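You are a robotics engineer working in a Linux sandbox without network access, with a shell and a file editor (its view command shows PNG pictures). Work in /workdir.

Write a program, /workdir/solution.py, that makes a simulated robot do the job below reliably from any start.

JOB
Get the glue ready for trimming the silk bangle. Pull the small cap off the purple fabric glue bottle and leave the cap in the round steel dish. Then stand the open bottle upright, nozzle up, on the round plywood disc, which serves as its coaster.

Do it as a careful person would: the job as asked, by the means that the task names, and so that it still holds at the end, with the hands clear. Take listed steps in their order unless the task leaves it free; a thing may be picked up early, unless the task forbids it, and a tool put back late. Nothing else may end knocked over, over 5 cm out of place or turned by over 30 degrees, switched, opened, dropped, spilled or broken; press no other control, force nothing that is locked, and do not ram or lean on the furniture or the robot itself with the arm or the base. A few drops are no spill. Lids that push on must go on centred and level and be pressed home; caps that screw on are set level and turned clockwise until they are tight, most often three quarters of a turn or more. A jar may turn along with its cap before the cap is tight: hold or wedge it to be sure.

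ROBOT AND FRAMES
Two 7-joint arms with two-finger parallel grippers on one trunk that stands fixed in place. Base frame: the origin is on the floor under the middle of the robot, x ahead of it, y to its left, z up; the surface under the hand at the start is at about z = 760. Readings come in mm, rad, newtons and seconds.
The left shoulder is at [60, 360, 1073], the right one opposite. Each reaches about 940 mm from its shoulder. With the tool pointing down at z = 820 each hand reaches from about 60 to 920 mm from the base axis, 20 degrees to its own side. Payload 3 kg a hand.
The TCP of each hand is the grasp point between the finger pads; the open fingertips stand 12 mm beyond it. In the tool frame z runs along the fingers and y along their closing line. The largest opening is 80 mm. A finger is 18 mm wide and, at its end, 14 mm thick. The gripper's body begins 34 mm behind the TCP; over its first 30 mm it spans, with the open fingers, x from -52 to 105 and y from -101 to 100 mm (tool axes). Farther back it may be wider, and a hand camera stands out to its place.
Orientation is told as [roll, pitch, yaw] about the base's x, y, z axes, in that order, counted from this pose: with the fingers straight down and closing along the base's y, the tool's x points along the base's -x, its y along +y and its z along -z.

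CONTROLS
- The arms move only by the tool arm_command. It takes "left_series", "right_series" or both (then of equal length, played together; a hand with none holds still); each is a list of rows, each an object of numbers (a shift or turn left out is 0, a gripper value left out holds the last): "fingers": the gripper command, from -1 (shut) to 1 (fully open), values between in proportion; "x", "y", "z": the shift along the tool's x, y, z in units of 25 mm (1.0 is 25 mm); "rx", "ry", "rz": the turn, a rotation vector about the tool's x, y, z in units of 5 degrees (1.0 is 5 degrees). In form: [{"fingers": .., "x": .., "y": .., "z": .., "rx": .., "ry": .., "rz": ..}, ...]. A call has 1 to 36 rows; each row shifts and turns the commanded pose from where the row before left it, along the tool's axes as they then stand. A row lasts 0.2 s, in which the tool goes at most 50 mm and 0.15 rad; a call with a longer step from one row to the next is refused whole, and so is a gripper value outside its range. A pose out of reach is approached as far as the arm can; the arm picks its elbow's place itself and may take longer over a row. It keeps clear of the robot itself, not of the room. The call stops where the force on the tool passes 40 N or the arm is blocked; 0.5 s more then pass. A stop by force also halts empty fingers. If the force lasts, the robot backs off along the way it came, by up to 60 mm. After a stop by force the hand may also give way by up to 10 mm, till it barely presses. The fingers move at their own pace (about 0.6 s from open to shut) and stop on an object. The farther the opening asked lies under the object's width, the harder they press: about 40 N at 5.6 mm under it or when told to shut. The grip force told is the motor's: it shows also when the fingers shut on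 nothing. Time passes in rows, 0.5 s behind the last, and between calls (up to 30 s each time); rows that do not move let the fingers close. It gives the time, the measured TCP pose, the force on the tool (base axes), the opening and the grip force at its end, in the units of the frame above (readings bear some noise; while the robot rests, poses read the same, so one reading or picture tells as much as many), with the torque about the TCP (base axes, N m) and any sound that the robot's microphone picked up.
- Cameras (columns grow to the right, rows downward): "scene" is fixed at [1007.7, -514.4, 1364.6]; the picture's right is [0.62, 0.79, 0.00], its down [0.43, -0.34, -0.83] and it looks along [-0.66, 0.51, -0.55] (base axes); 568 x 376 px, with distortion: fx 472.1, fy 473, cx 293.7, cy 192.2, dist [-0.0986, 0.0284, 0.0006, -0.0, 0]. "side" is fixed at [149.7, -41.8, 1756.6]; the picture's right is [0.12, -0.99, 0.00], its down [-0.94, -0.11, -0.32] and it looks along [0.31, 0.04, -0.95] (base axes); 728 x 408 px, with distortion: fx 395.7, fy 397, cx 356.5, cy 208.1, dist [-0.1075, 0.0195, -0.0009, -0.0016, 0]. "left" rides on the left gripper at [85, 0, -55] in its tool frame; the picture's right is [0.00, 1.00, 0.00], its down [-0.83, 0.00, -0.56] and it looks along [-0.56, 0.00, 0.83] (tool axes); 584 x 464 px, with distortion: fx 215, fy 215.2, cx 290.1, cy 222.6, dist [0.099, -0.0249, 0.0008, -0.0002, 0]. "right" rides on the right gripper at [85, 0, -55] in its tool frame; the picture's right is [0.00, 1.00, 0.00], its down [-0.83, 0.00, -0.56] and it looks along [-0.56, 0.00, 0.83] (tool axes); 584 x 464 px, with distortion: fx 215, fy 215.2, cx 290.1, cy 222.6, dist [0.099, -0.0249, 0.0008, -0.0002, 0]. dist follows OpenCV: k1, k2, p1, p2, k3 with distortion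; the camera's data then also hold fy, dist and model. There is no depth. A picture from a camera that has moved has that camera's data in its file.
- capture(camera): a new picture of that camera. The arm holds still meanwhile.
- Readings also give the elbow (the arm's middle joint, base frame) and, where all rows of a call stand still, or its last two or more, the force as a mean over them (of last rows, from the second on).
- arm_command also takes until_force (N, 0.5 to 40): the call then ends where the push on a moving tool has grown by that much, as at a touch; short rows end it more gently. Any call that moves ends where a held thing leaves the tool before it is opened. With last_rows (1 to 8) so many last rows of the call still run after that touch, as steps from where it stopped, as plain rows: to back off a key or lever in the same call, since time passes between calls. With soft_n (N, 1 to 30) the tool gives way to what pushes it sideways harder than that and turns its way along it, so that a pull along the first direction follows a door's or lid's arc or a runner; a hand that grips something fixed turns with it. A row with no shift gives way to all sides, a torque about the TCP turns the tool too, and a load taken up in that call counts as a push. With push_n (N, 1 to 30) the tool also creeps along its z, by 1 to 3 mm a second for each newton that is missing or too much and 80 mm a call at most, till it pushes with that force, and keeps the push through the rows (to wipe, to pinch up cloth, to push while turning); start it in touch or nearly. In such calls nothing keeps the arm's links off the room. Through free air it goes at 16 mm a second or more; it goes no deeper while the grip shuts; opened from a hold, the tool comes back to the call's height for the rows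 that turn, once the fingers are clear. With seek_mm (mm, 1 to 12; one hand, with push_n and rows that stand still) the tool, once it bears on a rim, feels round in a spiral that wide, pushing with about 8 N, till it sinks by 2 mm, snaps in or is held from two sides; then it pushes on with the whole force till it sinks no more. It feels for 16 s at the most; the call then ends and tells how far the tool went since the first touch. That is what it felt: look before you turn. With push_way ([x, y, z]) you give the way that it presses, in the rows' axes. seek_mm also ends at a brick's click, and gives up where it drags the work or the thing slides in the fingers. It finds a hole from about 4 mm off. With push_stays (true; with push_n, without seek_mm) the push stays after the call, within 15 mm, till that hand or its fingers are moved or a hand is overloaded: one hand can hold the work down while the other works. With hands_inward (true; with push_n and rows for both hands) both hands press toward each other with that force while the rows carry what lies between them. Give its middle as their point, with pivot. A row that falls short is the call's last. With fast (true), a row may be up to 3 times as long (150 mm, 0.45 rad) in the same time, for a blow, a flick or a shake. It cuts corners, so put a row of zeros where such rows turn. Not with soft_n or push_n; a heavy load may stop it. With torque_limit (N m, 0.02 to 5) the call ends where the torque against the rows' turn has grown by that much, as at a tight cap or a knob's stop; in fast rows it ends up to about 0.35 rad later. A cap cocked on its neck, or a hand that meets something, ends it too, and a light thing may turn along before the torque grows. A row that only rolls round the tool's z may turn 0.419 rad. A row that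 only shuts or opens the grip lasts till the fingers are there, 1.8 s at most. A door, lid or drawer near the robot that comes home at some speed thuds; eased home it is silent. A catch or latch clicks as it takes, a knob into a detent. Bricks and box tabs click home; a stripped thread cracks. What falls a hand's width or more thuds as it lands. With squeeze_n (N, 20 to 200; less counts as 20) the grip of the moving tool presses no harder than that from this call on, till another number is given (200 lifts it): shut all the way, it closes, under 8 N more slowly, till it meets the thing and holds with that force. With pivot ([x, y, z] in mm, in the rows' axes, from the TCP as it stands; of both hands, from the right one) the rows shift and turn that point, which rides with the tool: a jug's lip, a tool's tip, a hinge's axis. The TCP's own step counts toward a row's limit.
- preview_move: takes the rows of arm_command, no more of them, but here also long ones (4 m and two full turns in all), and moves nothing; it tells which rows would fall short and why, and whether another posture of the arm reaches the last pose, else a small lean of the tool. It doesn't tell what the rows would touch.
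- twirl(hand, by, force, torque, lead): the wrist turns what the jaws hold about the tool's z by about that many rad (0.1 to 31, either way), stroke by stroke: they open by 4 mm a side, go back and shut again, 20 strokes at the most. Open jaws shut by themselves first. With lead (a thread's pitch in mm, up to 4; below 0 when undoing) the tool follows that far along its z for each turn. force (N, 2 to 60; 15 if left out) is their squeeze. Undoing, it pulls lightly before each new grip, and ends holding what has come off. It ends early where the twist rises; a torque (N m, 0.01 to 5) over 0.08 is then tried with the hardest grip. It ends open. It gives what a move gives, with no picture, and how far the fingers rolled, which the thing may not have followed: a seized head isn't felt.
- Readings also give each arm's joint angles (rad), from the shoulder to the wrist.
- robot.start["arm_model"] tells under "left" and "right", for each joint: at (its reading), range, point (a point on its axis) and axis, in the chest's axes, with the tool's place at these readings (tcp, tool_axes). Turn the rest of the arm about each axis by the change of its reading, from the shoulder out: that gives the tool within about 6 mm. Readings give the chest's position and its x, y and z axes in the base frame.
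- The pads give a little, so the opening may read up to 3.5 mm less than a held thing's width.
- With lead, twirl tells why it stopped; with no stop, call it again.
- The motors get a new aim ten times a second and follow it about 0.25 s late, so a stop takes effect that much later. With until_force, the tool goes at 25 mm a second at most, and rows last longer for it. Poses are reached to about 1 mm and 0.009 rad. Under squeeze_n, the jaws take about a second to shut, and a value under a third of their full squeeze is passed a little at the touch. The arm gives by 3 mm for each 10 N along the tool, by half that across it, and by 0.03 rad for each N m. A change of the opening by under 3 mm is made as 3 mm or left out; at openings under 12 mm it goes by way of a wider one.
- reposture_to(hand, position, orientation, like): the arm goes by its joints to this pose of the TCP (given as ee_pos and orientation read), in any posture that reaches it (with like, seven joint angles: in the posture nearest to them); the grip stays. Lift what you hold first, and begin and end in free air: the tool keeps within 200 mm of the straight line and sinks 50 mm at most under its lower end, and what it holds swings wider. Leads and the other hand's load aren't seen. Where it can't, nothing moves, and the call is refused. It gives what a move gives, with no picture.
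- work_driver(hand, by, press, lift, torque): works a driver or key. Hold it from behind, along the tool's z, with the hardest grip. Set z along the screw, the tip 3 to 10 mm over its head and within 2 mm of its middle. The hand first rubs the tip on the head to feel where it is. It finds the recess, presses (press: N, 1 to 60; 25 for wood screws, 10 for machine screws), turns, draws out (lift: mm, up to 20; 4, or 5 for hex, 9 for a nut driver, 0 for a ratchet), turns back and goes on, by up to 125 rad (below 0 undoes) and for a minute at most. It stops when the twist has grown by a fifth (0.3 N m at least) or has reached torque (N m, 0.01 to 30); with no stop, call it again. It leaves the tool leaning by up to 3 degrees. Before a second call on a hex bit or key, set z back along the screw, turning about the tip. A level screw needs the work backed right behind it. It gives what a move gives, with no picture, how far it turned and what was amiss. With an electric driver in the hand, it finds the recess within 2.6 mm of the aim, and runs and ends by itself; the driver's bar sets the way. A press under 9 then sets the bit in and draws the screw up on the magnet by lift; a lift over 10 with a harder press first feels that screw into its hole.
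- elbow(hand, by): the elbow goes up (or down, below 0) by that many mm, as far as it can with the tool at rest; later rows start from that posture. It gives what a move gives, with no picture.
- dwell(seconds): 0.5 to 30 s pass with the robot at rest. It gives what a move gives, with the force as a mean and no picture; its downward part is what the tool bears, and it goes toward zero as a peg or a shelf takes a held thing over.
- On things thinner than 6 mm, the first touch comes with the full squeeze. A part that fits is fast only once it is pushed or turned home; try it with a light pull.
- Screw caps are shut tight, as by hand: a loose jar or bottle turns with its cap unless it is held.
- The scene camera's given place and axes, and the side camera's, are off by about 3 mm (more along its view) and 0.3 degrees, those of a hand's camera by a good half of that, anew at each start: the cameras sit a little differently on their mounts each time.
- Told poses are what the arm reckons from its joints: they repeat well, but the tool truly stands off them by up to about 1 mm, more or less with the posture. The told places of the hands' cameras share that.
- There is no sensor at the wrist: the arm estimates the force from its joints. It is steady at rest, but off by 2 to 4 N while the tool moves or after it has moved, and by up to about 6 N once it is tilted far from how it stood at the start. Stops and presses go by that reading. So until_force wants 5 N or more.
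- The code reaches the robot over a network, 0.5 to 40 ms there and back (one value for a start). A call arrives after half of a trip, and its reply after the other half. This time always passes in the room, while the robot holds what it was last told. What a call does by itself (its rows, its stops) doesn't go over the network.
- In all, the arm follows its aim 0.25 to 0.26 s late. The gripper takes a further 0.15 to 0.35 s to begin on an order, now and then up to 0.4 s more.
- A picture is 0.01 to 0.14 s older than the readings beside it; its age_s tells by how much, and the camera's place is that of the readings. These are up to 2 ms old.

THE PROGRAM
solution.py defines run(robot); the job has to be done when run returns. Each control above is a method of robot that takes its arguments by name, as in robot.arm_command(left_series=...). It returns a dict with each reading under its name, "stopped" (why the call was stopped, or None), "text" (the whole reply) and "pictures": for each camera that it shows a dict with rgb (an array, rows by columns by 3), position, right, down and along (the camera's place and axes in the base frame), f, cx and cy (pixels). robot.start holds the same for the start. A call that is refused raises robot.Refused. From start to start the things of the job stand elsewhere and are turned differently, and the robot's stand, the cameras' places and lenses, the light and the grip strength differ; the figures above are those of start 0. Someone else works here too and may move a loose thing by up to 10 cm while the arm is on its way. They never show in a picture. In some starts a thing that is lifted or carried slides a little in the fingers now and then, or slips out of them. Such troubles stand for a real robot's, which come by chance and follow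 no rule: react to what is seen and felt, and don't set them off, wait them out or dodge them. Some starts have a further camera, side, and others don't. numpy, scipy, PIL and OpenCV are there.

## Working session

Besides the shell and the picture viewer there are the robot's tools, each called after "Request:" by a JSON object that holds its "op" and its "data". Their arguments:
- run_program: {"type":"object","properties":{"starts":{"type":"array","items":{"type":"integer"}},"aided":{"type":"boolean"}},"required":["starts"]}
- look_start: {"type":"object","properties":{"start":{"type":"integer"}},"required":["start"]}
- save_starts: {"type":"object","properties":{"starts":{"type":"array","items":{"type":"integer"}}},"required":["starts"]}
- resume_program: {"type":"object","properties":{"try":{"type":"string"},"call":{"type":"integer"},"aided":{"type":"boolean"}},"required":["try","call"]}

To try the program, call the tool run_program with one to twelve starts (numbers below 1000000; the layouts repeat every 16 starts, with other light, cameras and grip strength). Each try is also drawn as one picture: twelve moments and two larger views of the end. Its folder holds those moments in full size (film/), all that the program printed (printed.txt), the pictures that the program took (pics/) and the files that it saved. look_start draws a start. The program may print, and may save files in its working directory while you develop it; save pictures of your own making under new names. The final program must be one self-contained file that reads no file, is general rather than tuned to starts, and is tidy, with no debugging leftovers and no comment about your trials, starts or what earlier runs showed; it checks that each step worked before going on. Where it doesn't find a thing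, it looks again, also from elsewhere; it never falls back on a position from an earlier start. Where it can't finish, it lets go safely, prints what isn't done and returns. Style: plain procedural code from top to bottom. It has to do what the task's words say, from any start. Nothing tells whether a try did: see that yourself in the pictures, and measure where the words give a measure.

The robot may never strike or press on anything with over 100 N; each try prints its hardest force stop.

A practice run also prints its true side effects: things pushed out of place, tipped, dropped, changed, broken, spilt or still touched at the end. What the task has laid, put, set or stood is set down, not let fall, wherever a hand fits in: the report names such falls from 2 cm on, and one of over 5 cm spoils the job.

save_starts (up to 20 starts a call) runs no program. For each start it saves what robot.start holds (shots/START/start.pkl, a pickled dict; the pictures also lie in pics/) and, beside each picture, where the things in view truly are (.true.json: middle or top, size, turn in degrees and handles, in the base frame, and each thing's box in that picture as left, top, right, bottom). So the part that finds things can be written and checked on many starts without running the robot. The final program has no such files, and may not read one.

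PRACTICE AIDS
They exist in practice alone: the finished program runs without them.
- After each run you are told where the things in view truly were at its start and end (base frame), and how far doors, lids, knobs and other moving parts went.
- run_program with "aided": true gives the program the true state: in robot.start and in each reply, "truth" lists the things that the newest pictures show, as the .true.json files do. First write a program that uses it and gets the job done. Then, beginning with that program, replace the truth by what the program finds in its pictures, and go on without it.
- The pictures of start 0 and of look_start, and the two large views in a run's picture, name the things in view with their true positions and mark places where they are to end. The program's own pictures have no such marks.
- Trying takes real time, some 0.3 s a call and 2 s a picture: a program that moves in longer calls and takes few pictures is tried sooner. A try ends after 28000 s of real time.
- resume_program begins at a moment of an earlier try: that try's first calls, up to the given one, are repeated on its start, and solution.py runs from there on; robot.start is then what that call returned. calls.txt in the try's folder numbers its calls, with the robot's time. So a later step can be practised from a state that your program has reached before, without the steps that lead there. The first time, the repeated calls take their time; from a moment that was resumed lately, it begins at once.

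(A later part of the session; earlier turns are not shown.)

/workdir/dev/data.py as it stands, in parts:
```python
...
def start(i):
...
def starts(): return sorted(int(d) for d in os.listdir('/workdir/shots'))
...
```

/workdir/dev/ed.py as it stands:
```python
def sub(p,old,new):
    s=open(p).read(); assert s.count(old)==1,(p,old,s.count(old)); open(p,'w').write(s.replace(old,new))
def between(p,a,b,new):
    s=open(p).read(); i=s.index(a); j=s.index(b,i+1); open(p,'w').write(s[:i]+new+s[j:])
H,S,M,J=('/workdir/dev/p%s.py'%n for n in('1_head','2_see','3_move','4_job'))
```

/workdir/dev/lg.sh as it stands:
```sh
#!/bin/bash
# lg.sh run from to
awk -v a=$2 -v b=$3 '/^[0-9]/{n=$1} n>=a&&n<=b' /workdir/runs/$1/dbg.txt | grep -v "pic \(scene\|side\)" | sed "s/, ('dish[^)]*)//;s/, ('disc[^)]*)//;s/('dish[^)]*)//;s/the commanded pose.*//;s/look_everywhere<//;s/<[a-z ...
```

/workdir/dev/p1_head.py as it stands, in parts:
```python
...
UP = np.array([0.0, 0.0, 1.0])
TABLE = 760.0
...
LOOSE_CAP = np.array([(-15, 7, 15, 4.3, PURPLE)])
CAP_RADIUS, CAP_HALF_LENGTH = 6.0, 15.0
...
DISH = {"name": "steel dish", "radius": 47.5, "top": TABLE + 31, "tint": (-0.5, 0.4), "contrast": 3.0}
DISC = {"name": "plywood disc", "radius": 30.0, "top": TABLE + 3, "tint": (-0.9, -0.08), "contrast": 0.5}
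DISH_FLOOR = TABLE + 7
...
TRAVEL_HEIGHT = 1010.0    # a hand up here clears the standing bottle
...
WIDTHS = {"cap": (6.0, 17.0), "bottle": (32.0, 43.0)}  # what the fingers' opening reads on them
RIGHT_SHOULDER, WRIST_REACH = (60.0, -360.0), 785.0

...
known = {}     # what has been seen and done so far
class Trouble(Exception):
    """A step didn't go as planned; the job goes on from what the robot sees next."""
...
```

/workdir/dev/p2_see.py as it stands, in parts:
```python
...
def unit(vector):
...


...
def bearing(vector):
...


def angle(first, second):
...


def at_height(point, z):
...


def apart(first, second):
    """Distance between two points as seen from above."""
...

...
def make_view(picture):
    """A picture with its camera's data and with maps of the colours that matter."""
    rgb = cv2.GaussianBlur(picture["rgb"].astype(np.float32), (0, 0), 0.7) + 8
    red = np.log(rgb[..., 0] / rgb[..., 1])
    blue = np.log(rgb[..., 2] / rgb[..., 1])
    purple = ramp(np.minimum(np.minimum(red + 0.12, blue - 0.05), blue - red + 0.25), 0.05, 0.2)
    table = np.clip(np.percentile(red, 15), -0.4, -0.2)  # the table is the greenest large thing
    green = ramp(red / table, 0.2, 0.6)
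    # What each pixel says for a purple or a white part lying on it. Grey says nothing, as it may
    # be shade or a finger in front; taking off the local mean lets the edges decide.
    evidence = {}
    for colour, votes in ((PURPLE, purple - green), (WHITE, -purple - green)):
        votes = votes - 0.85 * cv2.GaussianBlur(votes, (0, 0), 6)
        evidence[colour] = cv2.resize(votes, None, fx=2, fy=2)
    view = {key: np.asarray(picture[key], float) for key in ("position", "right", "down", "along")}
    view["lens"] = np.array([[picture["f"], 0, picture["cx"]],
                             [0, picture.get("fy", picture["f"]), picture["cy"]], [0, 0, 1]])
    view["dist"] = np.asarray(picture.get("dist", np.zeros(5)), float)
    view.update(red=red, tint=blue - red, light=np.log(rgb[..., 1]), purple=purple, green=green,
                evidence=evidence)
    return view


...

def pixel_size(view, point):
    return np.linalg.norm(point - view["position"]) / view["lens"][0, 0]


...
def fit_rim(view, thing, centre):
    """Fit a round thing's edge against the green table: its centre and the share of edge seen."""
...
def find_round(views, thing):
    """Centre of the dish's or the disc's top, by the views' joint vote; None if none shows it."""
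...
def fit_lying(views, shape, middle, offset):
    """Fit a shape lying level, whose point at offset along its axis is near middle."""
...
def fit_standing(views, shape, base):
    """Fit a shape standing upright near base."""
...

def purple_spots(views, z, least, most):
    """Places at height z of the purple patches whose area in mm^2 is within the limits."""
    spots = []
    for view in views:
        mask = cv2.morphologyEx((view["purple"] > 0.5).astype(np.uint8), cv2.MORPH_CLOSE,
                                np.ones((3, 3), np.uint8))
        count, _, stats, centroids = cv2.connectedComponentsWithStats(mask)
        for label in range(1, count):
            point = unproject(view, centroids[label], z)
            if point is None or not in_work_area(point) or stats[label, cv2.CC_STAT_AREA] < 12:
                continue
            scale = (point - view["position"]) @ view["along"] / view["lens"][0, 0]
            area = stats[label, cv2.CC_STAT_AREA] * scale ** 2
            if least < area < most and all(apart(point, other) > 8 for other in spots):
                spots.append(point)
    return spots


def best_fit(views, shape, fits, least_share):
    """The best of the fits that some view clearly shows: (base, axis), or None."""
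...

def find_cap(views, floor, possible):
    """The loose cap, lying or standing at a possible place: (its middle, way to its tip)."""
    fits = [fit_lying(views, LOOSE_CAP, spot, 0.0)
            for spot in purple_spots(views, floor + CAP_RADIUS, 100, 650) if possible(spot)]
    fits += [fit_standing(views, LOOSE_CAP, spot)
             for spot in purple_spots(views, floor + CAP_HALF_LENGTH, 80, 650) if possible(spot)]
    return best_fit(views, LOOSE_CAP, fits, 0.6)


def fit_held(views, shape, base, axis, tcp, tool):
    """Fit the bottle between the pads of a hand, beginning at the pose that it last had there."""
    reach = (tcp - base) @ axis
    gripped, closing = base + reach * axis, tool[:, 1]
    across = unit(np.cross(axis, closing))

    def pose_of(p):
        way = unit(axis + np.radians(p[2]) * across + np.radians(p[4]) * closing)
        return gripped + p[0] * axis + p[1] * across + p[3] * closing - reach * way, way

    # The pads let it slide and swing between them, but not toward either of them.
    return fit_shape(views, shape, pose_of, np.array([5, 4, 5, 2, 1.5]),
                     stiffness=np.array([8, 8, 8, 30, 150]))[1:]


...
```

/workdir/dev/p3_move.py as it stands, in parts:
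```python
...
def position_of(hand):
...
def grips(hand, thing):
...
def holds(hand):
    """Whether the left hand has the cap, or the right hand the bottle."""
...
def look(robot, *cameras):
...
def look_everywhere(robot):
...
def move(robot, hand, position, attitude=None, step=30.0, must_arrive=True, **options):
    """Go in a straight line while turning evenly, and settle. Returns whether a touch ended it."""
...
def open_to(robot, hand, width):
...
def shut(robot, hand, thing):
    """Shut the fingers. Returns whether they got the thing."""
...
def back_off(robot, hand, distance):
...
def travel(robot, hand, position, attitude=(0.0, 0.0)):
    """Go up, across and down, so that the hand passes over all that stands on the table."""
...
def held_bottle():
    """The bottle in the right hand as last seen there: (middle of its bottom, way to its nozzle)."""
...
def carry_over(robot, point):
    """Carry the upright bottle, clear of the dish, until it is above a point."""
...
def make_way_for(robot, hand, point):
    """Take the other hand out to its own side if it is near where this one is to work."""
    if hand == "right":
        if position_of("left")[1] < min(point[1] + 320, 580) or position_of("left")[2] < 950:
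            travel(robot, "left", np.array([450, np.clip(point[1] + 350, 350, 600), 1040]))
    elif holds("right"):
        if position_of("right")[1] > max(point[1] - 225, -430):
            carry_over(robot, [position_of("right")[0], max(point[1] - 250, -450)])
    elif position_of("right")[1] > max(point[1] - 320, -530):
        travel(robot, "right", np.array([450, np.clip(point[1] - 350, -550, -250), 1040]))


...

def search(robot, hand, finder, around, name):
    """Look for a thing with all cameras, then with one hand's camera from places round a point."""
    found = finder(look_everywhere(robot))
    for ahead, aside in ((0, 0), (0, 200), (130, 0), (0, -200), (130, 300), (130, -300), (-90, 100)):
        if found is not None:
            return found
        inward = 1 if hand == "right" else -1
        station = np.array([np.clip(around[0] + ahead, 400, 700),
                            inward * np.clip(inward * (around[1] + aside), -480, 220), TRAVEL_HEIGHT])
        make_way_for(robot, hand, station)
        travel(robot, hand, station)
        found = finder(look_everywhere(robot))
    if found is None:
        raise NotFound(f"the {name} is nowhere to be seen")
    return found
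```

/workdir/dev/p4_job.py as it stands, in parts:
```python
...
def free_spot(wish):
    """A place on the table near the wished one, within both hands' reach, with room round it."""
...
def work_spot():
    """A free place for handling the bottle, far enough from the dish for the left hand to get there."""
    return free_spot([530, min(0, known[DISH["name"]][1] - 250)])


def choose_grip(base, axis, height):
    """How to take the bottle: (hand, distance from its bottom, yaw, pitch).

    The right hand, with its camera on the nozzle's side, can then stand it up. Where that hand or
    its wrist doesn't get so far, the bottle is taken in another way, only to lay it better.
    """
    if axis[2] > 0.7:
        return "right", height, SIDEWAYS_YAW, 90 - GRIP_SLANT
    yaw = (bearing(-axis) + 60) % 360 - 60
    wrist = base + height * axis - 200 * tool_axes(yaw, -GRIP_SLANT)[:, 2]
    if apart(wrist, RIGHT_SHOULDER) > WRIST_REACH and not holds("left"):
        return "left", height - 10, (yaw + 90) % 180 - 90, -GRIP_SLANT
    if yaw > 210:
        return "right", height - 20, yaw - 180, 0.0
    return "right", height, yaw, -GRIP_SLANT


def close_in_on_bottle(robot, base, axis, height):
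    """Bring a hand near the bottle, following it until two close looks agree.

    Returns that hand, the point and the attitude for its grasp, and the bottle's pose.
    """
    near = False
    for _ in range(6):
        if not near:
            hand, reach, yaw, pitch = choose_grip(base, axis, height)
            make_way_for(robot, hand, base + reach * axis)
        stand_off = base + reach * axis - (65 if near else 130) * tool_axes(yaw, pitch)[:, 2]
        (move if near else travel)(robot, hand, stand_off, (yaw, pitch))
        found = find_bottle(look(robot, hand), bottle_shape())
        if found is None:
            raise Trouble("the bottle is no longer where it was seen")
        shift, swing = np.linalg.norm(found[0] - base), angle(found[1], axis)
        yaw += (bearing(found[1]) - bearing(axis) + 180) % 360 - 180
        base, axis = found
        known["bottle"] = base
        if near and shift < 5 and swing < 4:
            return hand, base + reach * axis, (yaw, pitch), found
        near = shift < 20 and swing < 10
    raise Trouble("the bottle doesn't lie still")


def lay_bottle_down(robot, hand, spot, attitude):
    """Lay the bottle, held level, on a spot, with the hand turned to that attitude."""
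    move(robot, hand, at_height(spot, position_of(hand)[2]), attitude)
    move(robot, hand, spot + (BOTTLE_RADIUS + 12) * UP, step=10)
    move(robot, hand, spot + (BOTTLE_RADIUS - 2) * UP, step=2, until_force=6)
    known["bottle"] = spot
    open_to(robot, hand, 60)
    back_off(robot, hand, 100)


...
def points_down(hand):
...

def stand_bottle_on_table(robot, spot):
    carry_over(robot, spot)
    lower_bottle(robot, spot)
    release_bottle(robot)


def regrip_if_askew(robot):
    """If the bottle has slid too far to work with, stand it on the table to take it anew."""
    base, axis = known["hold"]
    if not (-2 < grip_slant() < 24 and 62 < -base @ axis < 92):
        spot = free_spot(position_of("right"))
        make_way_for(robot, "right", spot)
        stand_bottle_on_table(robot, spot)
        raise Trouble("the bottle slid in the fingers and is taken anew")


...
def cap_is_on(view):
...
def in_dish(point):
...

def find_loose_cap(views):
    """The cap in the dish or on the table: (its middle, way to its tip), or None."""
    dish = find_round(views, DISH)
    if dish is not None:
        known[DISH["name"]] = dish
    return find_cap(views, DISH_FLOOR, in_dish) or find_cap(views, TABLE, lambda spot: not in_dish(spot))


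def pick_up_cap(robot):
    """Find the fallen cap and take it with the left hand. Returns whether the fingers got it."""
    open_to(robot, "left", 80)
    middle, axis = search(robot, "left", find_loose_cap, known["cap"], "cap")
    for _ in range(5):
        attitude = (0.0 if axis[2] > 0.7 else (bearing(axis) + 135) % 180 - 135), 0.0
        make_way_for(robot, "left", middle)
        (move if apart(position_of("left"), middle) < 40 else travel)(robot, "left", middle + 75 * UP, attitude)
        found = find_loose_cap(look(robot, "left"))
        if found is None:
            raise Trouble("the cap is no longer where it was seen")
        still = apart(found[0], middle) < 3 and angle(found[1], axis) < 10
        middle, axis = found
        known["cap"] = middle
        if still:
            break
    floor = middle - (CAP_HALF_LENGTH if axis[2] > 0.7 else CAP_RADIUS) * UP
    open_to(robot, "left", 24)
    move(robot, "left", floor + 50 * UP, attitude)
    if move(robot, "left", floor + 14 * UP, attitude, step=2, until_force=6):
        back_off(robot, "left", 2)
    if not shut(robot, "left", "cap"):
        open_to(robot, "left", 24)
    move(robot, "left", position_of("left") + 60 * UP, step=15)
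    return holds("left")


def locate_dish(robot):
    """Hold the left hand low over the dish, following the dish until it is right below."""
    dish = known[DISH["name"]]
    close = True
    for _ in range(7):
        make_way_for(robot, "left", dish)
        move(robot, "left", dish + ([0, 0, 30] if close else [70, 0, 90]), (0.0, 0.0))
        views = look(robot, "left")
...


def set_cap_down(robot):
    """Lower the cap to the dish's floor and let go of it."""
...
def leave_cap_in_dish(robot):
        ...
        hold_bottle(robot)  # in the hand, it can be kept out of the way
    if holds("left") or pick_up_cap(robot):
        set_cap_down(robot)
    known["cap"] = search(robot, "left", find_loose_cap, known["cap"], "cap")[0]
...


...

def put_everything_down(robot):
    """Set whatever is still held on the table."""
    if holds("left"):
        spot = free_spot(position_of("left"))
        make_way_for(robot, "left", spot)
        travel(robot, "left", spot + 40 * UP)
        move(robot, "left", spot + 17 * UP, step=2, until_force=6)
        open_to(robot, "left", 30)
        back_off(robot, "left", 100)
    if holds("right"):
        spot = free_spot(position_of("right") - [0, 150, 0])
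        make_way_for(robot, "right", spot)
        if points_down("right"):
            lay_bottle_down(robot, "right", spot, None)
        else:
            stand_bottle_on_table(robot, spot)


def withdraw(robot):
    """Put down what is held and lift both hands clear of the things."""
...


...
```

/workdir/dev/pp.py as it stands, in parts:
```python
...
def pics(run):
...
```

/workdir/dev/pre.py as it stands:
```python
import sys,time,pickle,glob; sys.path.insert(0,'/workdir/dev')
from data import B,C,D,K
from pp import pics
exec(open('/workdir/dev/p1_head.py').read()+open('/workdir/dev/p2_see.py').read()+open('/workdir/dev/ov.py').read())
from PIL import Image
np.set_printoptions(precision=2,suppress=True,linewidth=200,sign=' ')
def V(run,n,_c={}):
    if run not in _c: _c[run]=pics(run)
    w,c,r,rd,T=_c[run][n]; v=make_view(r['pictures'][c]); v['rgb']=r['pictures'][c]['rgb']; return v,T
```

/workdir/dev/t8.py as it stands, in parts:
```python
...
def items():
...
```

View /workdir/pics/o.png

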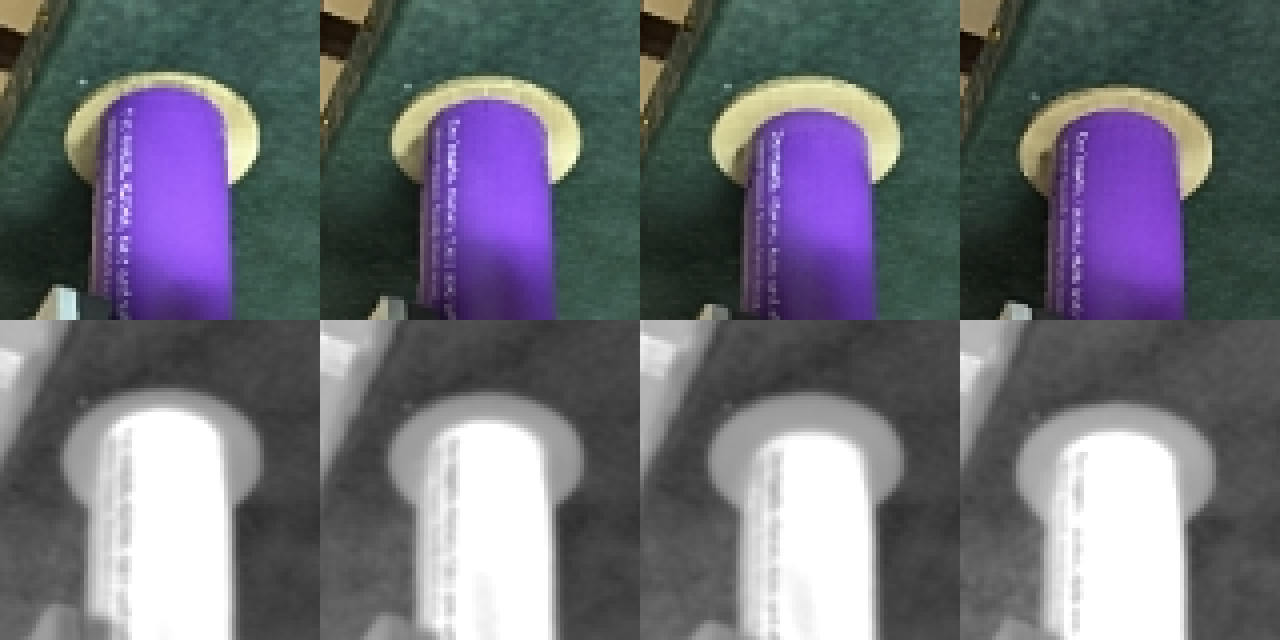

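```bash
cd /workdir; python3 - <<'E'
exec(open('/workdir/dev/ed.py').read())
sub(S,"view.update(red=red, tint=blue - red, light=np.log(rgb[..., 1]), purple=purple, green=green,\n                evidence=evidence)",
"view.update(red=np.minimum(red, 0.05), tint=blue - red, light=np.log(rgb[..., 1]),\n                purple=purple, green=green, evidence=evidence)")
E
cat > /tmp/b.py <<'E'
exec(open('/workdir/dev/pre.py').read())
import os
rng=np.random.default_rng(0)
tr=[];fa=[]
for d in sorted(glob.glob('/workdir/runs/00[678]*')):
    run=os.path.basename(d); P=pics(run)
    for n,(w,c,r,rd,T) in P.items():
        if c=='left' and (w.startswith('centre_bottle') or w.startswith('stand_bottle_on_disc') or '<stand_bottle_on_disc' in w) and K in T:
            v,T=V(run,n); c0=np.array(T[K]['centre'],float); c0[2]=763
            def rn(c):
                fits=[fit_rim(v,DISC,c+[x,y,0]) for x,y in ((4,0),(0,4),(-4,0),(0,-4))]
                return max(fits,key=lambda f:f[1])
            f,s=rn(c0); tr.append((round(s,2),run,n,w[:20],np.round(f-c0,1)[:2]))
            for k in range(8):
                a=rng.uniform(0,6.28); c=c0+rng.uniform(25,110)*np.array([np.cos(a),np.sin(a),0])
                f,s=rn(c)
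                if apart(f,c)<10: fa.append((round(s,2),run,n,np.round(f-c0)[:2].tolist()))
for t in sorted(tr,key=lambda t:t[0])[:8]: print(t)
print(len(tr),len(fa),sorted(fa)[-6:])
E
python3 /tmp/b.py; cat dev/t6.py dev/t7.py dev/t8.py
```

```text
(np.float64(0.72), '006_start11', 105, 'stand_bottle_on_disc', array([-3.1,  2.6]))
(np.float64(0.72), '006_start12', 63, 'centre_bottle_on_dis', array([-3.5,  2.2]))
(np.float64(0.72), '006_start12', 80, 'stand_bottle_on_disc', array([-3.2,  1.6]))
(np.float64(0.72), '006_start9', 63, 'centre_bottle_on_dis', array([-3.8,  0.8]))
(np.float64(0.72), '008_start25', 80, 'bring_bottle_over_di', array([-0.7,  4.2]))
(np.float64(0.72), '008_start25', 84, 'centre_bottle_on_dis', array([-0.6,  4.2]))
(np.float64(0.72), '008_start26', 218, 'stand_bottle_on_disc', array([-3. ,  5.5]))
(np.float64(0.73), '006_start10', 71, 'stand_bottle_on_disc', array([-2.2, -1.7]))
73 428 [(np.float64(0.33), '006_start13', 79, [21.0, -49.0]), (np.float64(0.33), '007_start2', 80, [13.0, -38.0]), (np.float64(0.33), '008_start26', 218, [25.0, -58.0]), (np.float64(0.6), '006_start12', 56, [35.0, -70.0]), (np.float64(0.62), '006_start12', 56, [35.0, -70.0]), (np.float64(0.63), '006_start13', 76, [36.0, -77.0])]
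import sys,time,pickle,glob; sys.path.insert(0,'/workdir/dev')
from data import B,C,D,K
exec(open('/workdir/dev/p1_head.py').read()+open('/workdir/dev/p2_see.py').read())
np.set_printoptions(precision=1,suppress=True,linewidth=200,sign=' ')
def shapes(top,tip):
    body=[(0,19,1.5,19,WHITE),(1.5,19,top,19,PURPLE),(top,19,99,19,WHITE),(99,19,103.5,17,WHITE),(103.5,17,107,11.5,WHITE),(107,12,120,12,WHITE)]
    return np.array(body+[(120,12,121,8,WHITE),(121,7,151,4.3,PURPLE)]),np.array(body+[(120,12,121,8,WHITE),(121,5.5,tip,1.6,WHITE)])
cases=[]
for f in sorted(glob.glob('/workdir/runs/%s*/log.pkl'%sys.argv[1])):
    L=pickle.load(open(f,'rb'))
    for i,(who,c,r,rd,T) in enumerate(L[:-1]):
        if c=='left' and L[i+1][1]=='right' and who.split('<')[0] in('pull_cap_off','bring_bottle_over_disc'):
            cases.append((f.split('/')[-2],who[:5],[make_view(r['pictures']['left']),make_view(L[i+1][2]['pictures']['right'])],L[i+1][4],rd))
for s,tag,V,T,rd in cases:
    rs=np.random.RandomState(1); out=[]
    P=np.array(rd['right_ee_pos']);R=Rotation.from_euler('xyz',rd['right_orientation']).as_matrix()@TOOL_DOWN
    ph=np.radians(12+rs.uniform(-5,5)); ax=R@[np.cos(ph),0,-np.sin(ph)]; base=P-(78+rs.uniform(-5,5))*ax+R[:,2]*rs.uniform(-3,3)
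    for top,sel in ((92,[0,1]),(98,[0,1]),(98,[0]),(98,[1])):
        sh=shapes(top,147)[tag!='pull_']
        b,a=fit_held([V[k] for k in sel],sh,base,ax,P,R)
        out.append('%s %4.1f'%(b+73*a-T[B]['centre'],np.degrees(a[1])))
    print(s,tag,T[B]['tilt'],' | '.join(out))
import sys,time,pickle,glob; sys.path.insert(0,'/workdir/dev')
from data import B,C,D,K
exec(open('/workdir/dev/p1_head.py').read()+open('/workdir/dev/p2_see.py').read())
np.set_printoptions(precision=1,suppress=True,linewidth=200,sign=' ')
for f in sorted(glob.glob('/workdir/runs/%s*/log.pkl'%sys.argv[1])):
    L=pickle.load(open(f,'rb'))
    for i,(who,c,r,rd,T) in enumerate(L[:-1]):
        if c=='left' and who=='stand_bottle_on_disc':
            V=[make_view(r['pictures']['left']),make_view(L[i+1][2]['pictures']['right'])]
            tb=np.array(T[B]['centre']); td=np.array(T[K]['centre']); out=[]
            for sel in ([0],[1],[0,1]):
                _,b,a=fit_standing([V[k] for k in sel],OPEN_BOTTLE,at_height(td,763)); out.append((b-tb)[:2])
            for v in V:
                d,sh=fit_rim(v,DISC,at_height(td,763)); out.append((d-td)[:2]); out.append(round(sh,2))
            print(f.split('/')[-2],(tb-td)[:2],*out)
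        if c=='right' and who.startswith('close_in'):
            sh=OPEN_BOTTLE if T[B]['tilt']<45 else CAPPED_BOTTLE
            b,a=find_bottle([make_view(r['pictures']['right'])],sh); print('    ',b+73*a-T[B]['centre'],round(bearing(a),1))
exec(open('/workdir/dev/pre.py').read())
from data import start,starts
from multiprocessing import Pool
cv2.setNumThreads(1)
def items():
    for i in starts():
        s,T,seen=start(i)
        for c,p in s['pictures'].items(): yield f'shot{i}',0,c,'start',p,T,seen[c]
    for f in sorted(glob.glob('/workdir/runs/0*/dbg.txt')):
        run=f.split('/')[-2]; allT={}
        P=pics(run)
        for n,(w,c,r,rd,T) in list(P.items())[:70]:
            if D in T and K in T: yield run,n,c,w,r['pictures'][c],T,{t['name']:t for t in r['truth']}
def job(it):
    run,n,c,w,p,T,seen=it; v=make_view(p); out=[]
    for thing,name in ((DISH,D),(DISC,K)):
        S=round_sightings(v,thing); t=T[name]['centre']
        out.append((run,n,c,w,name,name in seen,[(m,apart(x,t),x) for m,x in S]))
    return out
if __name__=='__main__':
    with Pool(4) as P: R=[x for o in P.imap(job,items(),8) for x in o]
    for name in (D,K):
        for c in ('scene','side','left','right'):
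            rr=[r for r in R if r[4]==name and r[2]==c]; vis=[r for r in rr if r[5]]
            tm=[max([m for m,d,_ in r[6] if d<15],default=0) for r in vis]; err=[d for r in vis for m,d,_ in r[6] if d<15]
            fp=sorted([(round(float(m),2),r[0],r[1],x[:2].round().tolist()) for r in rr for m,d,x in r[6] if d>=15],reverse=True)
            print(name[:5],c,'vis',len(vis),'merit pct',np.percentile(tm,[5,25,50]),'err',np.percentile(err,[50,95,100]),'fp',len(fp),fp[:3])
    print('dish close',sorted((round(float(max([m for m,d,_ in r[6] if d<15],default=0)),2),r[0],r[1]) for r in R if r[4]==D and r[3].startswith('locate_dish'))[:6])
    print('disc close',sorted((round(float(max([m for m,d,_ in r[6] if d<15],default=0)),2),r[0],r[1]) for r in R if r[4]==K and r[2]=='left' and r[3].startswith('bring') and r[6])[:6])
```

```bash
cd /workdir; time python3 dev/t8.py; dev/lg.sh 008_start31 30 110
```

```text
steel scene vis 193 merit pct [ 0.    0.33  0.72] err [  5.63  13.95  14.78] fp 12 [(0.81, '008_start26', 7, [480.0, 303.0]), (0.78, '008_start26', 3, [480.0, 303.0]), (0.77, 'shot26', 0, [480.0, 303.0])]
steel side vis 165 merit pct [ 0.    0.    0.55] err [ 3.06  5.64  9.14] fp 4 [(0.28, '007_start12', 6, [413.0, -471.0]), (0.28, '006_start12', 6, [413.0, -471.0]), (0.27, '007_start12', 10, [413.0, -471.0])]
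steel left vis 392 merit pct [ 0.    0.    0.54] err [ 2.46  4.71  6.9 ] fp 0 []
steel right vis 455 merit pct [ 0.   0.   0.3] err [  4.11   9.07  14.64] fp 3 [(0.51, '008_start26', 196, [479.0, 271.0]), (0.45, '006_start6', 91, [543.0, 129.0]), (0.4, '008_start31', 86, [690.0, 441.0])]
plywo scene vis 193 merit pct [ 0.    0.73  0.94] err [  5.82  11.99  14.3 ] fp 16 [(0.34, 'shot26', 0, [635.0, 413.0]), (0.34, 'shot24', 0, [556.0, 295.0]), (0.3, '006_start10', 3, [368.0, -51.0])]
plywo side vis 163 merit pct [ 0.    0.7   0.95] err [ 2.81  7.18  9.62] fp 4 [(0.3, '005_start0', 116, [586.0, 316.0]), (0.3, '005_start0', 97, [586.0, 316.0]), (0.3, '005_start0', 92, [586.0, 317.0])]
plywo left vis 392 merit pct [ 0.  0.  0.] err [  2.97   7.91  11.68] fp 2 [(0.25, '007_start12', 47, [757.0, -506.0]), (0.21, '006_start13', 9, [450.0, 6.0])]
plywo right vis 455 merit pct [ 0.  0.  0.] err [  2.54   7.58  14.46] fp 17 [(0.38, '008_start25', 89, [848.0, 485.0]), (0.37, '007_start9', 8, [847.0, 471.0]), (0.37, '006_start9', 4, [847.0, 471.0])]
dish close [(0.35, '008_start18', 40), (0.38, '006_start10', 39), (0.42, '007_start2', 62), (0.43, '006_start2', 53), (0.43, '006_start2', 76), (0.43, '006_start2', 107)]
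disc close [(0.64, '008_start26', 173), (0.85, '008_start18', 61), (0.87, '006_start9', 56), (0.89, '006_start14', 195), (0.89, '006_start6', 87), (0.89, '008_start26', 207)]
30   pic left grip_cap [('ttle', [551, -67, 846], 1), (' cap', [552, -68, 908], 1)]
31   pic right grip_cap [('ttle', [551, -67, 846], 1), (' cap', [552, -68, 908], 1)]
    hold h=80.4 slant=11.5 err [-0.1  0.4 -1.3] tilt 0.6/1
32 42.5 L grip_cap [552, -40, 921] [0, 65, 90] F [3, -1, 2] w 35.9 38.1 q [0.3, 0.4, 0.2, 2.1, 1.6, 0.9, 0.7]  
33 45.1 L grip_cap [552, -68, 908] [0, 65, 90] F [2, 0, 2] w 35.9 38.1 q [0.3, 0.5, 0.2, 2.0, 1.7, 0.8, 0.7]  
34 46.6 L shut [552, -67, 908] [0, 65, 90] F [3, 0, 2] w 12.1 38.1 q [0.3, 0.5, 0.2, 2.0, 1.7, 0.8, 0.7]  
35 49.7 L pull_cap_off [552, -68, 940] [0, 65, 90] F [2, -3, 2] w 12.1 38.1 q [0.3, 0.4, 0.3, 2.1, 1.7, 0.8, 0.8] pop 
    HOOK drop left
36 dwell
37 55.4 L back_off [552, 6, 974] [0, 65, 90] F [3, -4, 4] w 40.0 38.1 q [0.2, 0.3, 0.2, 2.2, 1.6, 0.9, 0.8]  
38 56.7 L open_to [552, 6, 974] [0, 65, 90] F [3, -4, 4] w 80.1 38.1 q [0.2, 0.3, 0.2, 2.2, 1.6, 0.9, 0.8]  
40   pic right search [('ttle', [551, -67, 846], 1), (' cap', [552, -69, 910], 1)]
41   pic left search [('ttle', [551, -67, 846], 1), (' cap', [552, -69, 910], 1)]
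42 58.8 R carry [550, -67, 891] [1, 78, -89] F [4, 0, 0] w 80.1 38.1 q [-0.3, 0.5, 0.5, 2.2, 1.5, 1.1, 0.5]  
43 60.1 R carry [551, -186, 891] [1, 78, -89] F [4, -1, 2] w 80.1 0.0 q [-0.4, 0.5, 0.4, 2.2, 1.3, 1.2, 0.5]  stopped in row 5 (right hand): the held thing left the tool; 
44 dwell
45 64.0 L back_off [551, 79, 1008] [0, 65, 90] F [3, -2, 2] w 80.1 0.0 q [0.1, 0.1, 0.1, 2.3, 1.4, 1.1, 0.8]  
46 65.5 R open_to [551, -186, 891] [1, 78, -89] F [3, -1, 2] w 80.1 60.5 q [-0.4, 0.5, 0.4, 2.2, 1.3, 1.2, 0.5]  
47 67.2 R back_off [551, -265, 907] [1, 78, -89] F [3, 0, 3] w 80.1 60.5 q [-0.5, 0.5, 0.3, 2.2, 1.2, 1.4, 0.5]  
48 68.4 R open_to [551, -265, 907] [1, 78, -89] F [3, 0, 3] w 80.1 80.1 q [-0.5, 0.5, 0.3, 2.2, 1.2, 1.4, 0.5]  
50   pic right search [('ttle', [551, -108, 833], 0), (' cap', [551, -108, 897], 0)]
51   pic left search [('ttle', [551, -108, 833], 0), (' cap', [551, -108, 897], 0)]
52 75.1 L travel [451, 350, 1040] [0, 0, 0] F [0, -3, -2] w 80.1 80.1 q [0.1, -0.4, -0.0, 2.6, -0.0, 1.0, 0.0]  
53 76.8 R rise [551, -265, 1010] [1, 78, -89] F [2, 0, 2] w 80.1 80.1 q [-0.5, 0.2, 0.3, 2.3, 1.2, 1.5, 0.7]  
54 78.0 R travel [552, -234, 1010] [1, 78, -90] F [2, 0, 2] w 80.1 80.1 q [-0.5, 0.2, 0.4, 2.3, 1.3, 1.4, 0.7]  
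55 79.9 R travel [551, -235, 867] [-1, 78, -91] F [1, 0, 3] w 80.1 80.1 q [-0.4, 0.5, 0.3, 2.2, 1.3, 1.3, 0.4]  
56   pic right close_in_on_bottle [('ttle', [551, -108, 833], 0), (' cap', [551, -108, 897], 0)]
57 81.7 R close_in_on_bottle [551, -171, 854] [-1, 78, -91] F [3, 0, 2] w 80.1 80.1 q [-0.4, 0.6, 0.4, 2.2, 1.4, 1.2, 0.4]  
58   pic right close_in_on_bottle [('ttle', [551, -108, 833], 0), (' cap', [551, -108, 897], 0)]
59 83.3 R open_to [551, -171, 854] [-1, 78, -91] F [3, 0, 2] w 80.1 60.0 q [-0.4, 0.6, 0.4, 2.2, 1.4, 1.2, 0.4]  
60 84.5 R grip_bottle [550, -152, 849] [1, 78, -89] F [3, 0, 2] w 80.1 60.0 q [-0.3, 0.6, 0.4, 2.2, 1.4, 1.2, 0.4]  
61 88.6 R grip_bottle [550, -108, 840] [1, 78, -89] F [4, 0, 2] w 80.1 60.0 q [-0.3, 0.7, 0.5, 2.2, 1.5, 1.1, 0.4]  
62 90.1 R shut [550, -108, 840] [1, 78, -89] F [4, 0, 2] w 80.1 38.1 q [-0.3, 0.7, 0.5, 2.2, 1.5, 1.1, 0.4]  
    hold h=78.5 slant=12.2 err [-0.7  0.2  1. ] tilt 0.0/0
64   pic right search [('ttle', [551, -108, 833], 0), (' cap', [551, -108, 897], 0)]
65   pic left search [('ttle', [551, -108, 833], 0), (' cap', [551, -108, 897], 0)]
66 92.5 R carry [550, -108, 888] [-1, 78, -91] F [2, 0, 2] w 80.1 38.1 q [-0.3, 0.5, 0.5, 2.2, 1.5, 1.1, 0.5]  
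67 95.2 R carry [551, -370, 890] [1, 77, -89] F [2, 1, 3] w 80.1 38.1 q [-0.6, 0.5, 0.2, 2.1, 1.0, 1.5, 0.5]  
68 98.8 L travel [549, -120, 1009] [0, 0, 4] F [0, 0, -1] w 80.1 38.1 q [0.5, 0.5, 0.4, 1.6, -0.2, 1.1, 0.9]  
69 100.9 L travel [551, -119, 840] [0, 0, 4] F [-1, 0, 0] w 80.1 38.1 q [0.5, 0.7, 0.3, 1.6, -0.3, 0.8, 1.0]  
70   pic left pick_up_cap [('ttle', [551, -371, 883], 0), (' cap', [551, -370, 947], 0)]
71 dwell
72 104.9 L back_off [551, -120, 921] [0, 0, 4] F [1, 0, -1] w 80.1 38.1 q [0.5, 0.6, 0.3, 1.6, -0.2, 0.9, 1.0]  
74   pic right search [('ttle', [551, -371, 883], 0), (' cap', [551, -370, 947], 0)]
75   pic left search [('ttle', [551, -371, 883], 0), (' cap', [551, -370, 947], 0)]
76 107.0 R carry [552, -450, 888] [-1, 78, -91] F [2, -1, 2] w 80.1 38.1 q [-0.7, 0.6, 0.1, 2.0, 0.9, 1.6, 0.5]  
77 108.5 L rise [552, -120, 1010] [0, 0, 4] F [0, -2, 0] w 80.1 38.1 q [0.5, 0.5, 0.3, 1.6, -0.2, 1.1, 0.9]  
78 110.5 L travel [473, -316, 1009] [0, 0, 2] F [1, -2, 1] w 80.1 38.1 q [0.9, 1.1, 0.3, 0.5, -0.2, 1.6, 1.1]  
79 dwell
80 reposture_to
82   pic right search [('ttle', [552, -451, 882], 0), (' cap', [552, -451, 945], 0)]
83   pic left search [('ttle', [552, -451, 882], 0), (' cap', [552, -451, 945], 0)]
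84 119.1 L travel [552, -67, 1010] [0, 0, 0] F [1, -1, -1] w 80.1 38.1 q [0.5, 0.4, 0.2, 1.7, -0.1, 1.0, 0.8]  
86   pic right search [('ttle', [551, -451, 882], 0), (' cap', [552, -451, 945], 0)]
87   pic left search [('ttle', [551, -451, 882], 0), (' cap', [552, -451, 945], 0)]
88 121.5 L travel [552, 133, 1010] [0, 0, 0] F [1, -2, -1] w 80.1 38.1 q [0.3, 0.1, 0.1, 2.2, -0.0, 0.9, 0.4]  
90   pic right search [('ttle', [551, -451, 881], 0), (' cap', [552, -451, 945], 0)]
91   pic left search [('ttle', [551, -451, 881], 0), (' cap', [552, -451, 945], 0)]
92 123.8 L travel [682, -68, 1010] [0, 0, 0] F [0, -1, -1] w 80.1 38.1 q [0.5, 0.8, 0.2, 1.1, -0.1, 1.3, 0.7]  
94   pic right search [('ttle', [552, -451, 882], 0), (' cap', [552, -451, 946], 0)]
95   pic left search [('ttle', [552, -451, 882], 0), (' cap', [552, -451, 946], 0)]
96 126.4 L travel [551, -219, 1010] [0, 0, 0] F [1, 0, 0] w 80.1 38.1 q [0.7, 0.8, 0.2, 1.1, -0.1, 1.3, 0.9]  
98   pic right search [('ttle', [552, -451, 882], 0), (' cap', [552, -451, 946], 0)]
99   pic left search [('ttle', [552, -451, 882], 0), (' cap', [552, -451, 946], 0)]
100 130.4 L travel [681, 233, 1010] [0, 0, 0] F [0, -3, -1] w 80.1 38.1 q [0.2, 0.3, 0.0, 1.8, -0.0, 1.0, 0.2]  
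102   pic right search [('ttle', [552, -451, 882], 0), (' cap', [552, -451, 946], 0)]
103   pic left search [('ttle', [552, -451, 882], 0), (' cap', [552, -451, 946], 0)]
104 134.2 L travel [564, -253, 1008] [0, 0, 0] F [0, -1, 1] w 80.1 38.1 q [0.8, 1.1, 0.2, 0.4, -0.2, 1.6, 0.9]  
105 dwell
106 reposture_to
108   pic right search [('ttle', [552, -451, 882], 0), (' cap', [552, -451, 946], 0)]
109   pic left search [('ttle', [552, -451, 882], 0), (' cap', [552, -451, 946], 0)]
110 142.8 L travel [552, -68, 1009] [0, 0, 0] F [1, 0, -1] w 80.1 38.1 q [0.5, 0.4, 0.3, 1.7, -0.1, 1.0, 0.8]  
real	0m53.193s
user	1m36.005s
sys	0m8.684s
```

```bash
cd /workdir; cat dev/data.py; python3 - <<'E'
import sys; sys.path.insert(0,'dev')
from data import *
for i in starts():
    if i>=16 and i<32 or i<16:
        pass
seen=set()
for i in starts():
    if i%16 in seen: continue
    seen.add(i%16)
    s,T,_=start(i)
    out=[]
    for n,t in T.items():
        if n in (B,C,D,K): continue
        c=t.get('centre') or t.get('top')
        if c and 250<c[0]<800 and -520<c[1]<520: out.append('%s(%d,%d,%d|%s)'%(n[:14],*c,t.get('size') and round(t['size'][2])))
    print(i%16,' '.join(out))
E
```

```text
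import pickle,json,glob,os,numpy as np
np.set_printoptions(precision=2,suppress=True,linewidth=200)
def start(i):
    s=pickle.load(open(f'/workdir/shots/{i}/start.pkl','rb')); T={};seen={}
    for c in s['pictures']:
        seen[c]={t['name']:t for t in json.load(open(f'/workdir/shots/{i}/pics/000_{c}.true.json'))['things']}
        T.update(seen[c])
    return s,T,seen
def starts(): return sorted(int(d) for d in os.listdir('/workdir/shots'))
B,C,D,K='fabric glue bottle','glue cap','steel dish','plywood pendant disc'
def project(pic,P):
    d=np.asarray(P,float)-pic['position']; z=d@pic['along']; x=d@pic['right']/z; y=d@pic['down']/z
    k1,k2,p1,p2,k3=pic.get('dist',[0]*5); r=x*x+y*y; g=1+r*(k1+r*(k2+r*k3))
    return np.stack([pic['f']*(x*g+2*p1*x*y+p2*(r+2*x*x))+pic['cx'],pic.get('fy',pic['f'])*(y*g+p1*(r+2*y*y)+2*p2*x*y)+pic['cy']],-1)
0 oval stone(686,-287,765|3) round stone(682,-259,765|3) white stone st(690,-230,765|3) blue stone str(672,-309,765|3) stone tray(685,-275,767|14) tweezer leg(673,-150,764|None) pearl bead cha(679,174,761|None) tweezers(685,-144,764|9)
1 pearl bead cha(679,174,761|None) tweezer leg(673,-150,764|None) tweezers(685,-144,764|9) silk strand(700,479,761|None) round stone(682,-259,765|3) oval stone(706,-230,765|3) peacock silk b(751,192,766|13)
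2 tweezer leg(673,-149,764|None) tweezers(685,-144,764|9) pearl bead cha(679,174,761|None) round stone(683,-259,765|3) peacock silk b(751,192,766|13) oval stone(706,-230,765|3) gold ball chai(723,151,761|None) silk strand(636,501,761|None)
3 pearl bead cha(679,124,761|None) round stone(682,-309,765|3) white stone st(690,-280,765|3) oval stone(704,-300,765|3) tweezer leg(673,-200,764|None) tweezers(685,-194,764|9) stone tray(685,-325,767|14)
4 tweezer leg(723,-200,764|None) tweezers(735,-194,764|9) round stone(732,-309,765|3) pearl bead cha(729,124,761|None) oval stone(754,-300,765|3) stone tray(735,-325,767|14)
5 peacock silk b(701,192,766|13) pearl bead cha(629,174,761|None) gold ball chai(673,151,761|None) oval stone(636,-287,765|3) round stone(647,-278,765|3) silk strand(650,479,761|None) stone tray(635,-275,767|14)
6 pearl bead cha(729,174,761|None) gold ball chai(773,151,761|None) oval stone(736,-287,765|3) round stone(733,-259,765|3) blue stone str(722,-309,765|3) stone tray(735,-275,767|14) white stone st(740,-230,765|3)
7 tweezer leg(623,-100,764|None) tweezers(635,-94,764|9) round stone(647,-228,765|3) oval stone(606,-243,765|3) stone tray(635,-225,767|14) pearl bead cha(629,224,761|None)
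8 round stone(697,-228,765|3) white stone st(690,-180,765|3) oval stone(656,-243,765|3) red stone stri(722,-178,765|3) stone tray(685,-225,767|14)
9 pearl bead cha(679,124,761|None) silk strand(700,429,761|None) peacock silk b(751,142,766|13) gold ball chai(723,101,761|None) round stone(683,-309,765|3) tweezer leg(673,-199,764|None) tweezers(685,-194,764|9) oval stone(670,-329,765|3) stone tray(685,-325,767|14)
10 oval stone(656,-230,765|3) blue stone str(622,-309,765|3) stone tray(635,-275,767|14) round stone(667,-258,765|3) white stone st(640,-230,765|3)
11 oval stone(706,-180,765|3) round stone(697,-228,765|3) tweezer leg(673,-100,764|None) tweezers(685,-94,764|9) stone tray(685,-225,767|14) pearl bead cha(679,224,761|None)
12 round stone(697,-228,765|3) oval stone(706,-180,765|3) stone tray(685,-225,767|14) blue stone str(672,-259,765|3) tweezer leg(673,-100,764|None) tweezers(685,-94,764|9)
13 pearl bead cha(729,174,761|None) gold ball chai(773,151,761|None) oval stone(720,-279,765|3) round stone(733,-259,765|3) tweezer leg(723,-149,764|None) tweezers(735,-144,764|9) white stone st(740,-230,765|3) blue stone str(722,-309,765|3)
14 round stone(717,-208,765|3) oval stone(706,-180,765|3) stone tray(685,-225,767|14) blue stone str(672,-259,765|3) tweezer leg(673,-100,764|None)
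15 round stone(647,-278,765|3) tweezer leg(623,-150,764|None) tweezers(635,-144,764|9) white stone st(640,-230,765|3) oval stone(636,-287,765|3) stone tray(635,-275,767|14)
```

```bash
cd /workdir; python3 - <<'E'
exec(open('/workdir/dev/ed.py').read())
sub(H,'RIGHT_SHOULDER, WRIST_REACH = (60.0, -360.0), 785.0','''SHOULDERS = {"left": (60.0, 360.0), "right": (60.0, -360.0)}
WRIST_REACH = 785.0       # from the shoulder, as seen from above''')
sub(J,'apart(wrist, RIGHT_SHOULDER)','apart(wrist, SHOULDERS["right"])')
sub(S,'''def pixel_size(view, point):''','''def ray_gap(view, spot, point):
    """How far from a point the view's ray to a spot passes."""
    return np.linalg.norm(np.cross(point - view["position"], unit(spot - view["position"])))


def pixel_size(view, point):''')
sub(S,'''def purple_spots(views, z, least, most):''','''def purple_spots(views, z, least, most, possible=lambda view, spot: True):''')
sub(S,'''            if least < area < most and all(apart(point, other) > 8 for other in spots):''',
'''            if least < area < most and possible(view, point) and all(apart(point, old) > 8 for old in spots):''')
between(S,'def find_cap','def fit_held','''def find_cap(views, floor, possible):
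    """The loose cap, lying or standing at a possible place: (its middle, way to its tip)."""
    fits = [fit_lying(views, LOOSE_CAP, spot, 0.0)
            for spot in purple_spots(views, floor + CAP_RADIUS, 100, 650, possible)]
    fits += [fit_standing(views, LOOSE_CAP, spot)
             for spot in purple_spots(views, floor + CAP_HALF_LENGTH, 80, 650, possible)]
    return best_fit(views, LOOSE_CAP, fits, 0.6)


''')
between(J,'def find_loose_cap','def pick_up_cap','''def on_open_table(view, spot):
    """Whether a purple patch seen at a spot belongs neither to the dish nor to the held bottle."""
    base, axis = held_bottle()
    return (ray_gap(view, spot, known[DISH["name"]] - 10 * UP) > 0.8 * DISH["radius"]
            and not (holds("right") and ray_gap(view, spot, base + 50 * axis) < 55))


def find_loose_cap(views):
    """The cap in the dish or on the table: (its middle, way to its tip), or None."""
    dish = find_round(views, DISH)
    if dish is not None:
        known[DISH["name"]] = dish
    return (find_cap(views, DISH_FLOOR, lambda view, spot: in_dish(spot))
            or find_cap(views, TABLE, on_open_table))


''')
sub(J,'''    if holds("left") or pick_up_cap(robot):
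        set_cap_down(robot)''','''    if not holds("left") and cap_is_on(look(robot, "right")[0]):
        known["cap off"] = False
        raise Trouble("the cap fell back on to the nozzle")
    if holds("left") or pick_up_cap(robot):
        set_cap_down(robot)''')
sub(J,'''    """A free place for handling the bottle, far enough from the dish for the left hand to get there."""
    return free_spot([530, min(0, known[DISH["name"]][1] - 250)])''','''    """A free place for handling the bottle, where it leaves the left hand room at the dish."""
    return free_spot([530, np.clip(known[DISH["name"]][1] - 250, -130, 0)])''')
sub(M,'''        if position_of("right")[1] > max(point[1] - 225, -430):
            carry_over(robot, [position_of("right")[0], max(point[1] - 250, -450)])''','''        if position_of("right")[1] > max(point[1] - 225, -500):
            carry_over(robot, [min(position_of("right")[0], 560), max(point[1] - 250, -520)])''')
E
python3 - <<'E'
import sys; sys.path.insert(0,'/workdir/dev')
print(open('/workdir/dev/kin.py').read()[:1500])
E
```

```text
import numpy as np, pickle
from scipy.spatial.transform import Rotation as Ro
S=pickle.load(open('/workdir/shots/0/start.pkl','rb'))
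AM=S['arm_model']; CH=np.array([0,0,1073.])
def fk(hand,q):
    m=AM[hand]; R=np.eye(3); t=np.zeros(3); pts=[];axs=[]
    for i in range(7):
        p=R@np.array(m['point'][i])+t; a=R@np.array(m['axis'][i]); a/=np.linalg.norm(a)
        pts.append(p+CH);axs.append(a)
        Q=Ro.from_rotvec(a*(q[i]-m['at'][i])).as_matrix()
        R=Q@R; t=Q@(t-p)+p
    return R@np.array(m['tcp'])+t+CH, R@np.array(m['tool_axes']).T, np.array(pts), np.array(axs)
def ik(hand,p,R,q0,it=100):
    q=np.array(q0,float); rg=np.array(AM[hand]['range'])
    for _ in range(it):
        P,Q,pts,axs=fk(hand,q)
        e=np.r_[(p-P)/300,Ro.from_matrix(R@Q.T).as_rotvec()]
        if np.linalg.norm(e)<1e-4: break
        J=np.vstack([np.cross(axs,P-pts).T/300,axs.T])
        dq=J.T@np.linalg.solve(J@J.T+1e-3*np.eye(6),e)
        dq*=min(1,0.2/np.abs(dq).max())
        q=np.clip(q+dq,rg[:,0],rg[:,1])
    return q,np.linalg.norm(e)
def side(az,tilt,up=1):
    az,tilt=np.radians([az,tilt])
    z=np.array([np.cos(az)*np.cos(tilt),np.sin(az)*np.cos(tilt),-np.sin(tilt)])
    x=np.array([0,0,up*1.]); x=x-z*(x@z); x/=np.linalg.norm(x)
    return np.c_[x,np.cross(z,x),z]
def track(hand,q,p,R,n=30):
    P,Q,_,_=fk(hand,q); rv=Ro.from_matrix(R@Q.T).as_rotvec()
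    for s in np.linspace(0,1,n+1)[1:]:
        q,e=ik(hand,P+(p-P)*s,Ro.from_rotvec(rv*s).as_matrix()@Q,q)
    return q,e
if __n
```

```bash
cd /workdir; python3 - <<'E'
exec(open('/workdir/dev/ed.py').read())
sub(H,'WRIST_REACH = 785.0       # from the shoulder, as seen from above','WRIST_REACH = 785.0       # from the shoulder, as seen from above')
between(M,'def search(','    if found is None:\n        raise NotFound','''def search(robot, hand, finder, around, name):
    """Look for a thing with all cameras, then with one hand's camera from places round a point."""
    found = finder(look_everywhere(robot))
    shoulder = at_height(SHOULDERS[hand], TRAVEL_HEIGHT)
    for ahead, aside in ((0, 0), (0, 200), (130, 0), (0, -200), (130, 300), (130, -300), (-90, 100)):
        if found is not None:
            return found
        way = np.array([np.clip(around[0] + ahead, 400, 700) - shoulder[0],
                        np.clip(np.clip(around[1] + aside, -480, 480) - shoulder[1], -580, 580), 0])
        station = shoulder + unit(way) * min(np.linalg.norm(way), WRIST_REACH)
        make_way_for(robot, hand, station)
        travel(robot, hand, station)
        found = finder(look_everywhere(robot))
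''')
between(J,'def pick_up_cap','def locate_dish','''def pinch_cap(robot, hand, middle, axis):
    """Follow the fallen cap till it is right below a hand, and lift it. Returns whether it came."""
    least_yaw = -135 if hand == "left" else -45
    for _ in range(5):
        attitude = (0.0 if axis[2] > 0.7 else (bearing(axis) - least_yaw) % 180 + least_yaw), 0.0
        make_way_for(robot, hand, middle)
        (move if apart(position_of(hand), middle) < 40 else travel)(robot, hand, middle + 75 * UP, attitude)
        found = find_loose_cap(look(robot, hand))
        if found is None:
            raise Trouble("the cap is no longer where it was seen")
        still = apart(found[0], middle) < 3 and angle(found[1], axis) < 10
        middle, axis = found
        known["cap"] = middle
        if still:
            break
    floor = middle - (CAP_HALF_LENGTH if axis[2] > 0.7 else CAP_RADIUS) * UP
    open_to(robot, hand, 24)
    move(robot, hand, floor + 50 * UP, attitude)
    if move(robot, hand, floor + 14 * UP, attitude, step=2, until_force=6):
        back_off(robot, hand, 2)
    if not shut(robot, hand, "cap"):
        open_to(robot, hand, 24)
    move(robot, hand, position_of(hand) + 60 * UP, step=15)
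    return grips(hand, "cap")


def lay_cap_on_table(robot, hand, spot):
    move(robot, hand, at_height(spot, position_of(hand)[2]), (0.0, 0.0))
    move(robot, hand, spot + 35 * UP, step=15)
    move(robot, hand, spot + 15 * UP, step=2, until_force=6)
    known["cap"] = spot
    open_to(robot, hand, 24)
    back_off(robot, hand, 100)


def pick_up_cap(robot):
    """Find the fallen cap and take it with the left hand. Returns whether the fingers got it."""
    open_to(robot, "left", 80)
    middle, axis = search(robot, "left", find_loose_cap, known["cap"], "cap")
    if apart(middle, SHOULDERS["left"]) < WRIST_REACH:
        return pinch_cap(robot, "left", middle, axis)
    stand_bottle_on_table(robot, free_spot([530, max(middle[1] + 250, 80)]))
    if pinch_cap(robot, "right", middle, axis):
        lay_cap_on_table(robot, "right", free_spot([500, known["bottle"][1] - 260]))
    raise Trouble("the cap lay beyond the left hand's reach")


''')
sub(J,'''def stand_bottle_on_table(robot, spot):
''','''def stand_bottle_on_table(robot, spot):
    make_way_for(robot, "right", spot)
''')
sub(J,'''        spot = free_spot(position_of("right"))
        make_way_for(robot, "right", spot)
        stand_bottle_on_table(robot, spot)
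''','''        stand_bottle_on_table(robot, free_spot(position_of("right")))
''')
between(J,'def put_everything_down','def withdraw','''def put_everything_down(robot):
    """Set whatever is still held on the table."""
    if holds("left"):
        spot = free_spot(position_of("left"))
        make_way_for(robot, "left", spot)
        lay_cap_on_table(robot, "left", spot)
    if holds("right"):
        spot = free_spot(position_of("right") - [0, 150, 0])
        if points_down("right"):
            lay_bottle_down(robot, "right", spot, None)
        else:
            stand_bottle_on_table(robot, spot)


''')
sub(J,'''    """Lay the bottle, held level, on a spot, with the hand turned to that attitude."""
''','''    """Lay the bottle, held level, on a spot, with the hand turned to that attitude."""
    make_way_for(robot, hand, spot)
''')
E
grep -n "make_way_for" dev/p4_job.py
```

```text
51:            make_way_for(robot, hand, base + reach * axis)
69:    make_way_for(robot, hand, spot)
109:        make_way_for(robot, hand, spot)
146:    make_way_for(robot, "right", spot)
192:    make_way_for(robot, "right", spot)
240:        make_way_for(robot, hand, middle)
287:        make_way_for(robot, "left", dish)
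342:            make_way_for(robot, "right", max(disc, position_of("right"), key=lambda point: point[1]))
440:        make_way_for(robot, "left", spot)
```

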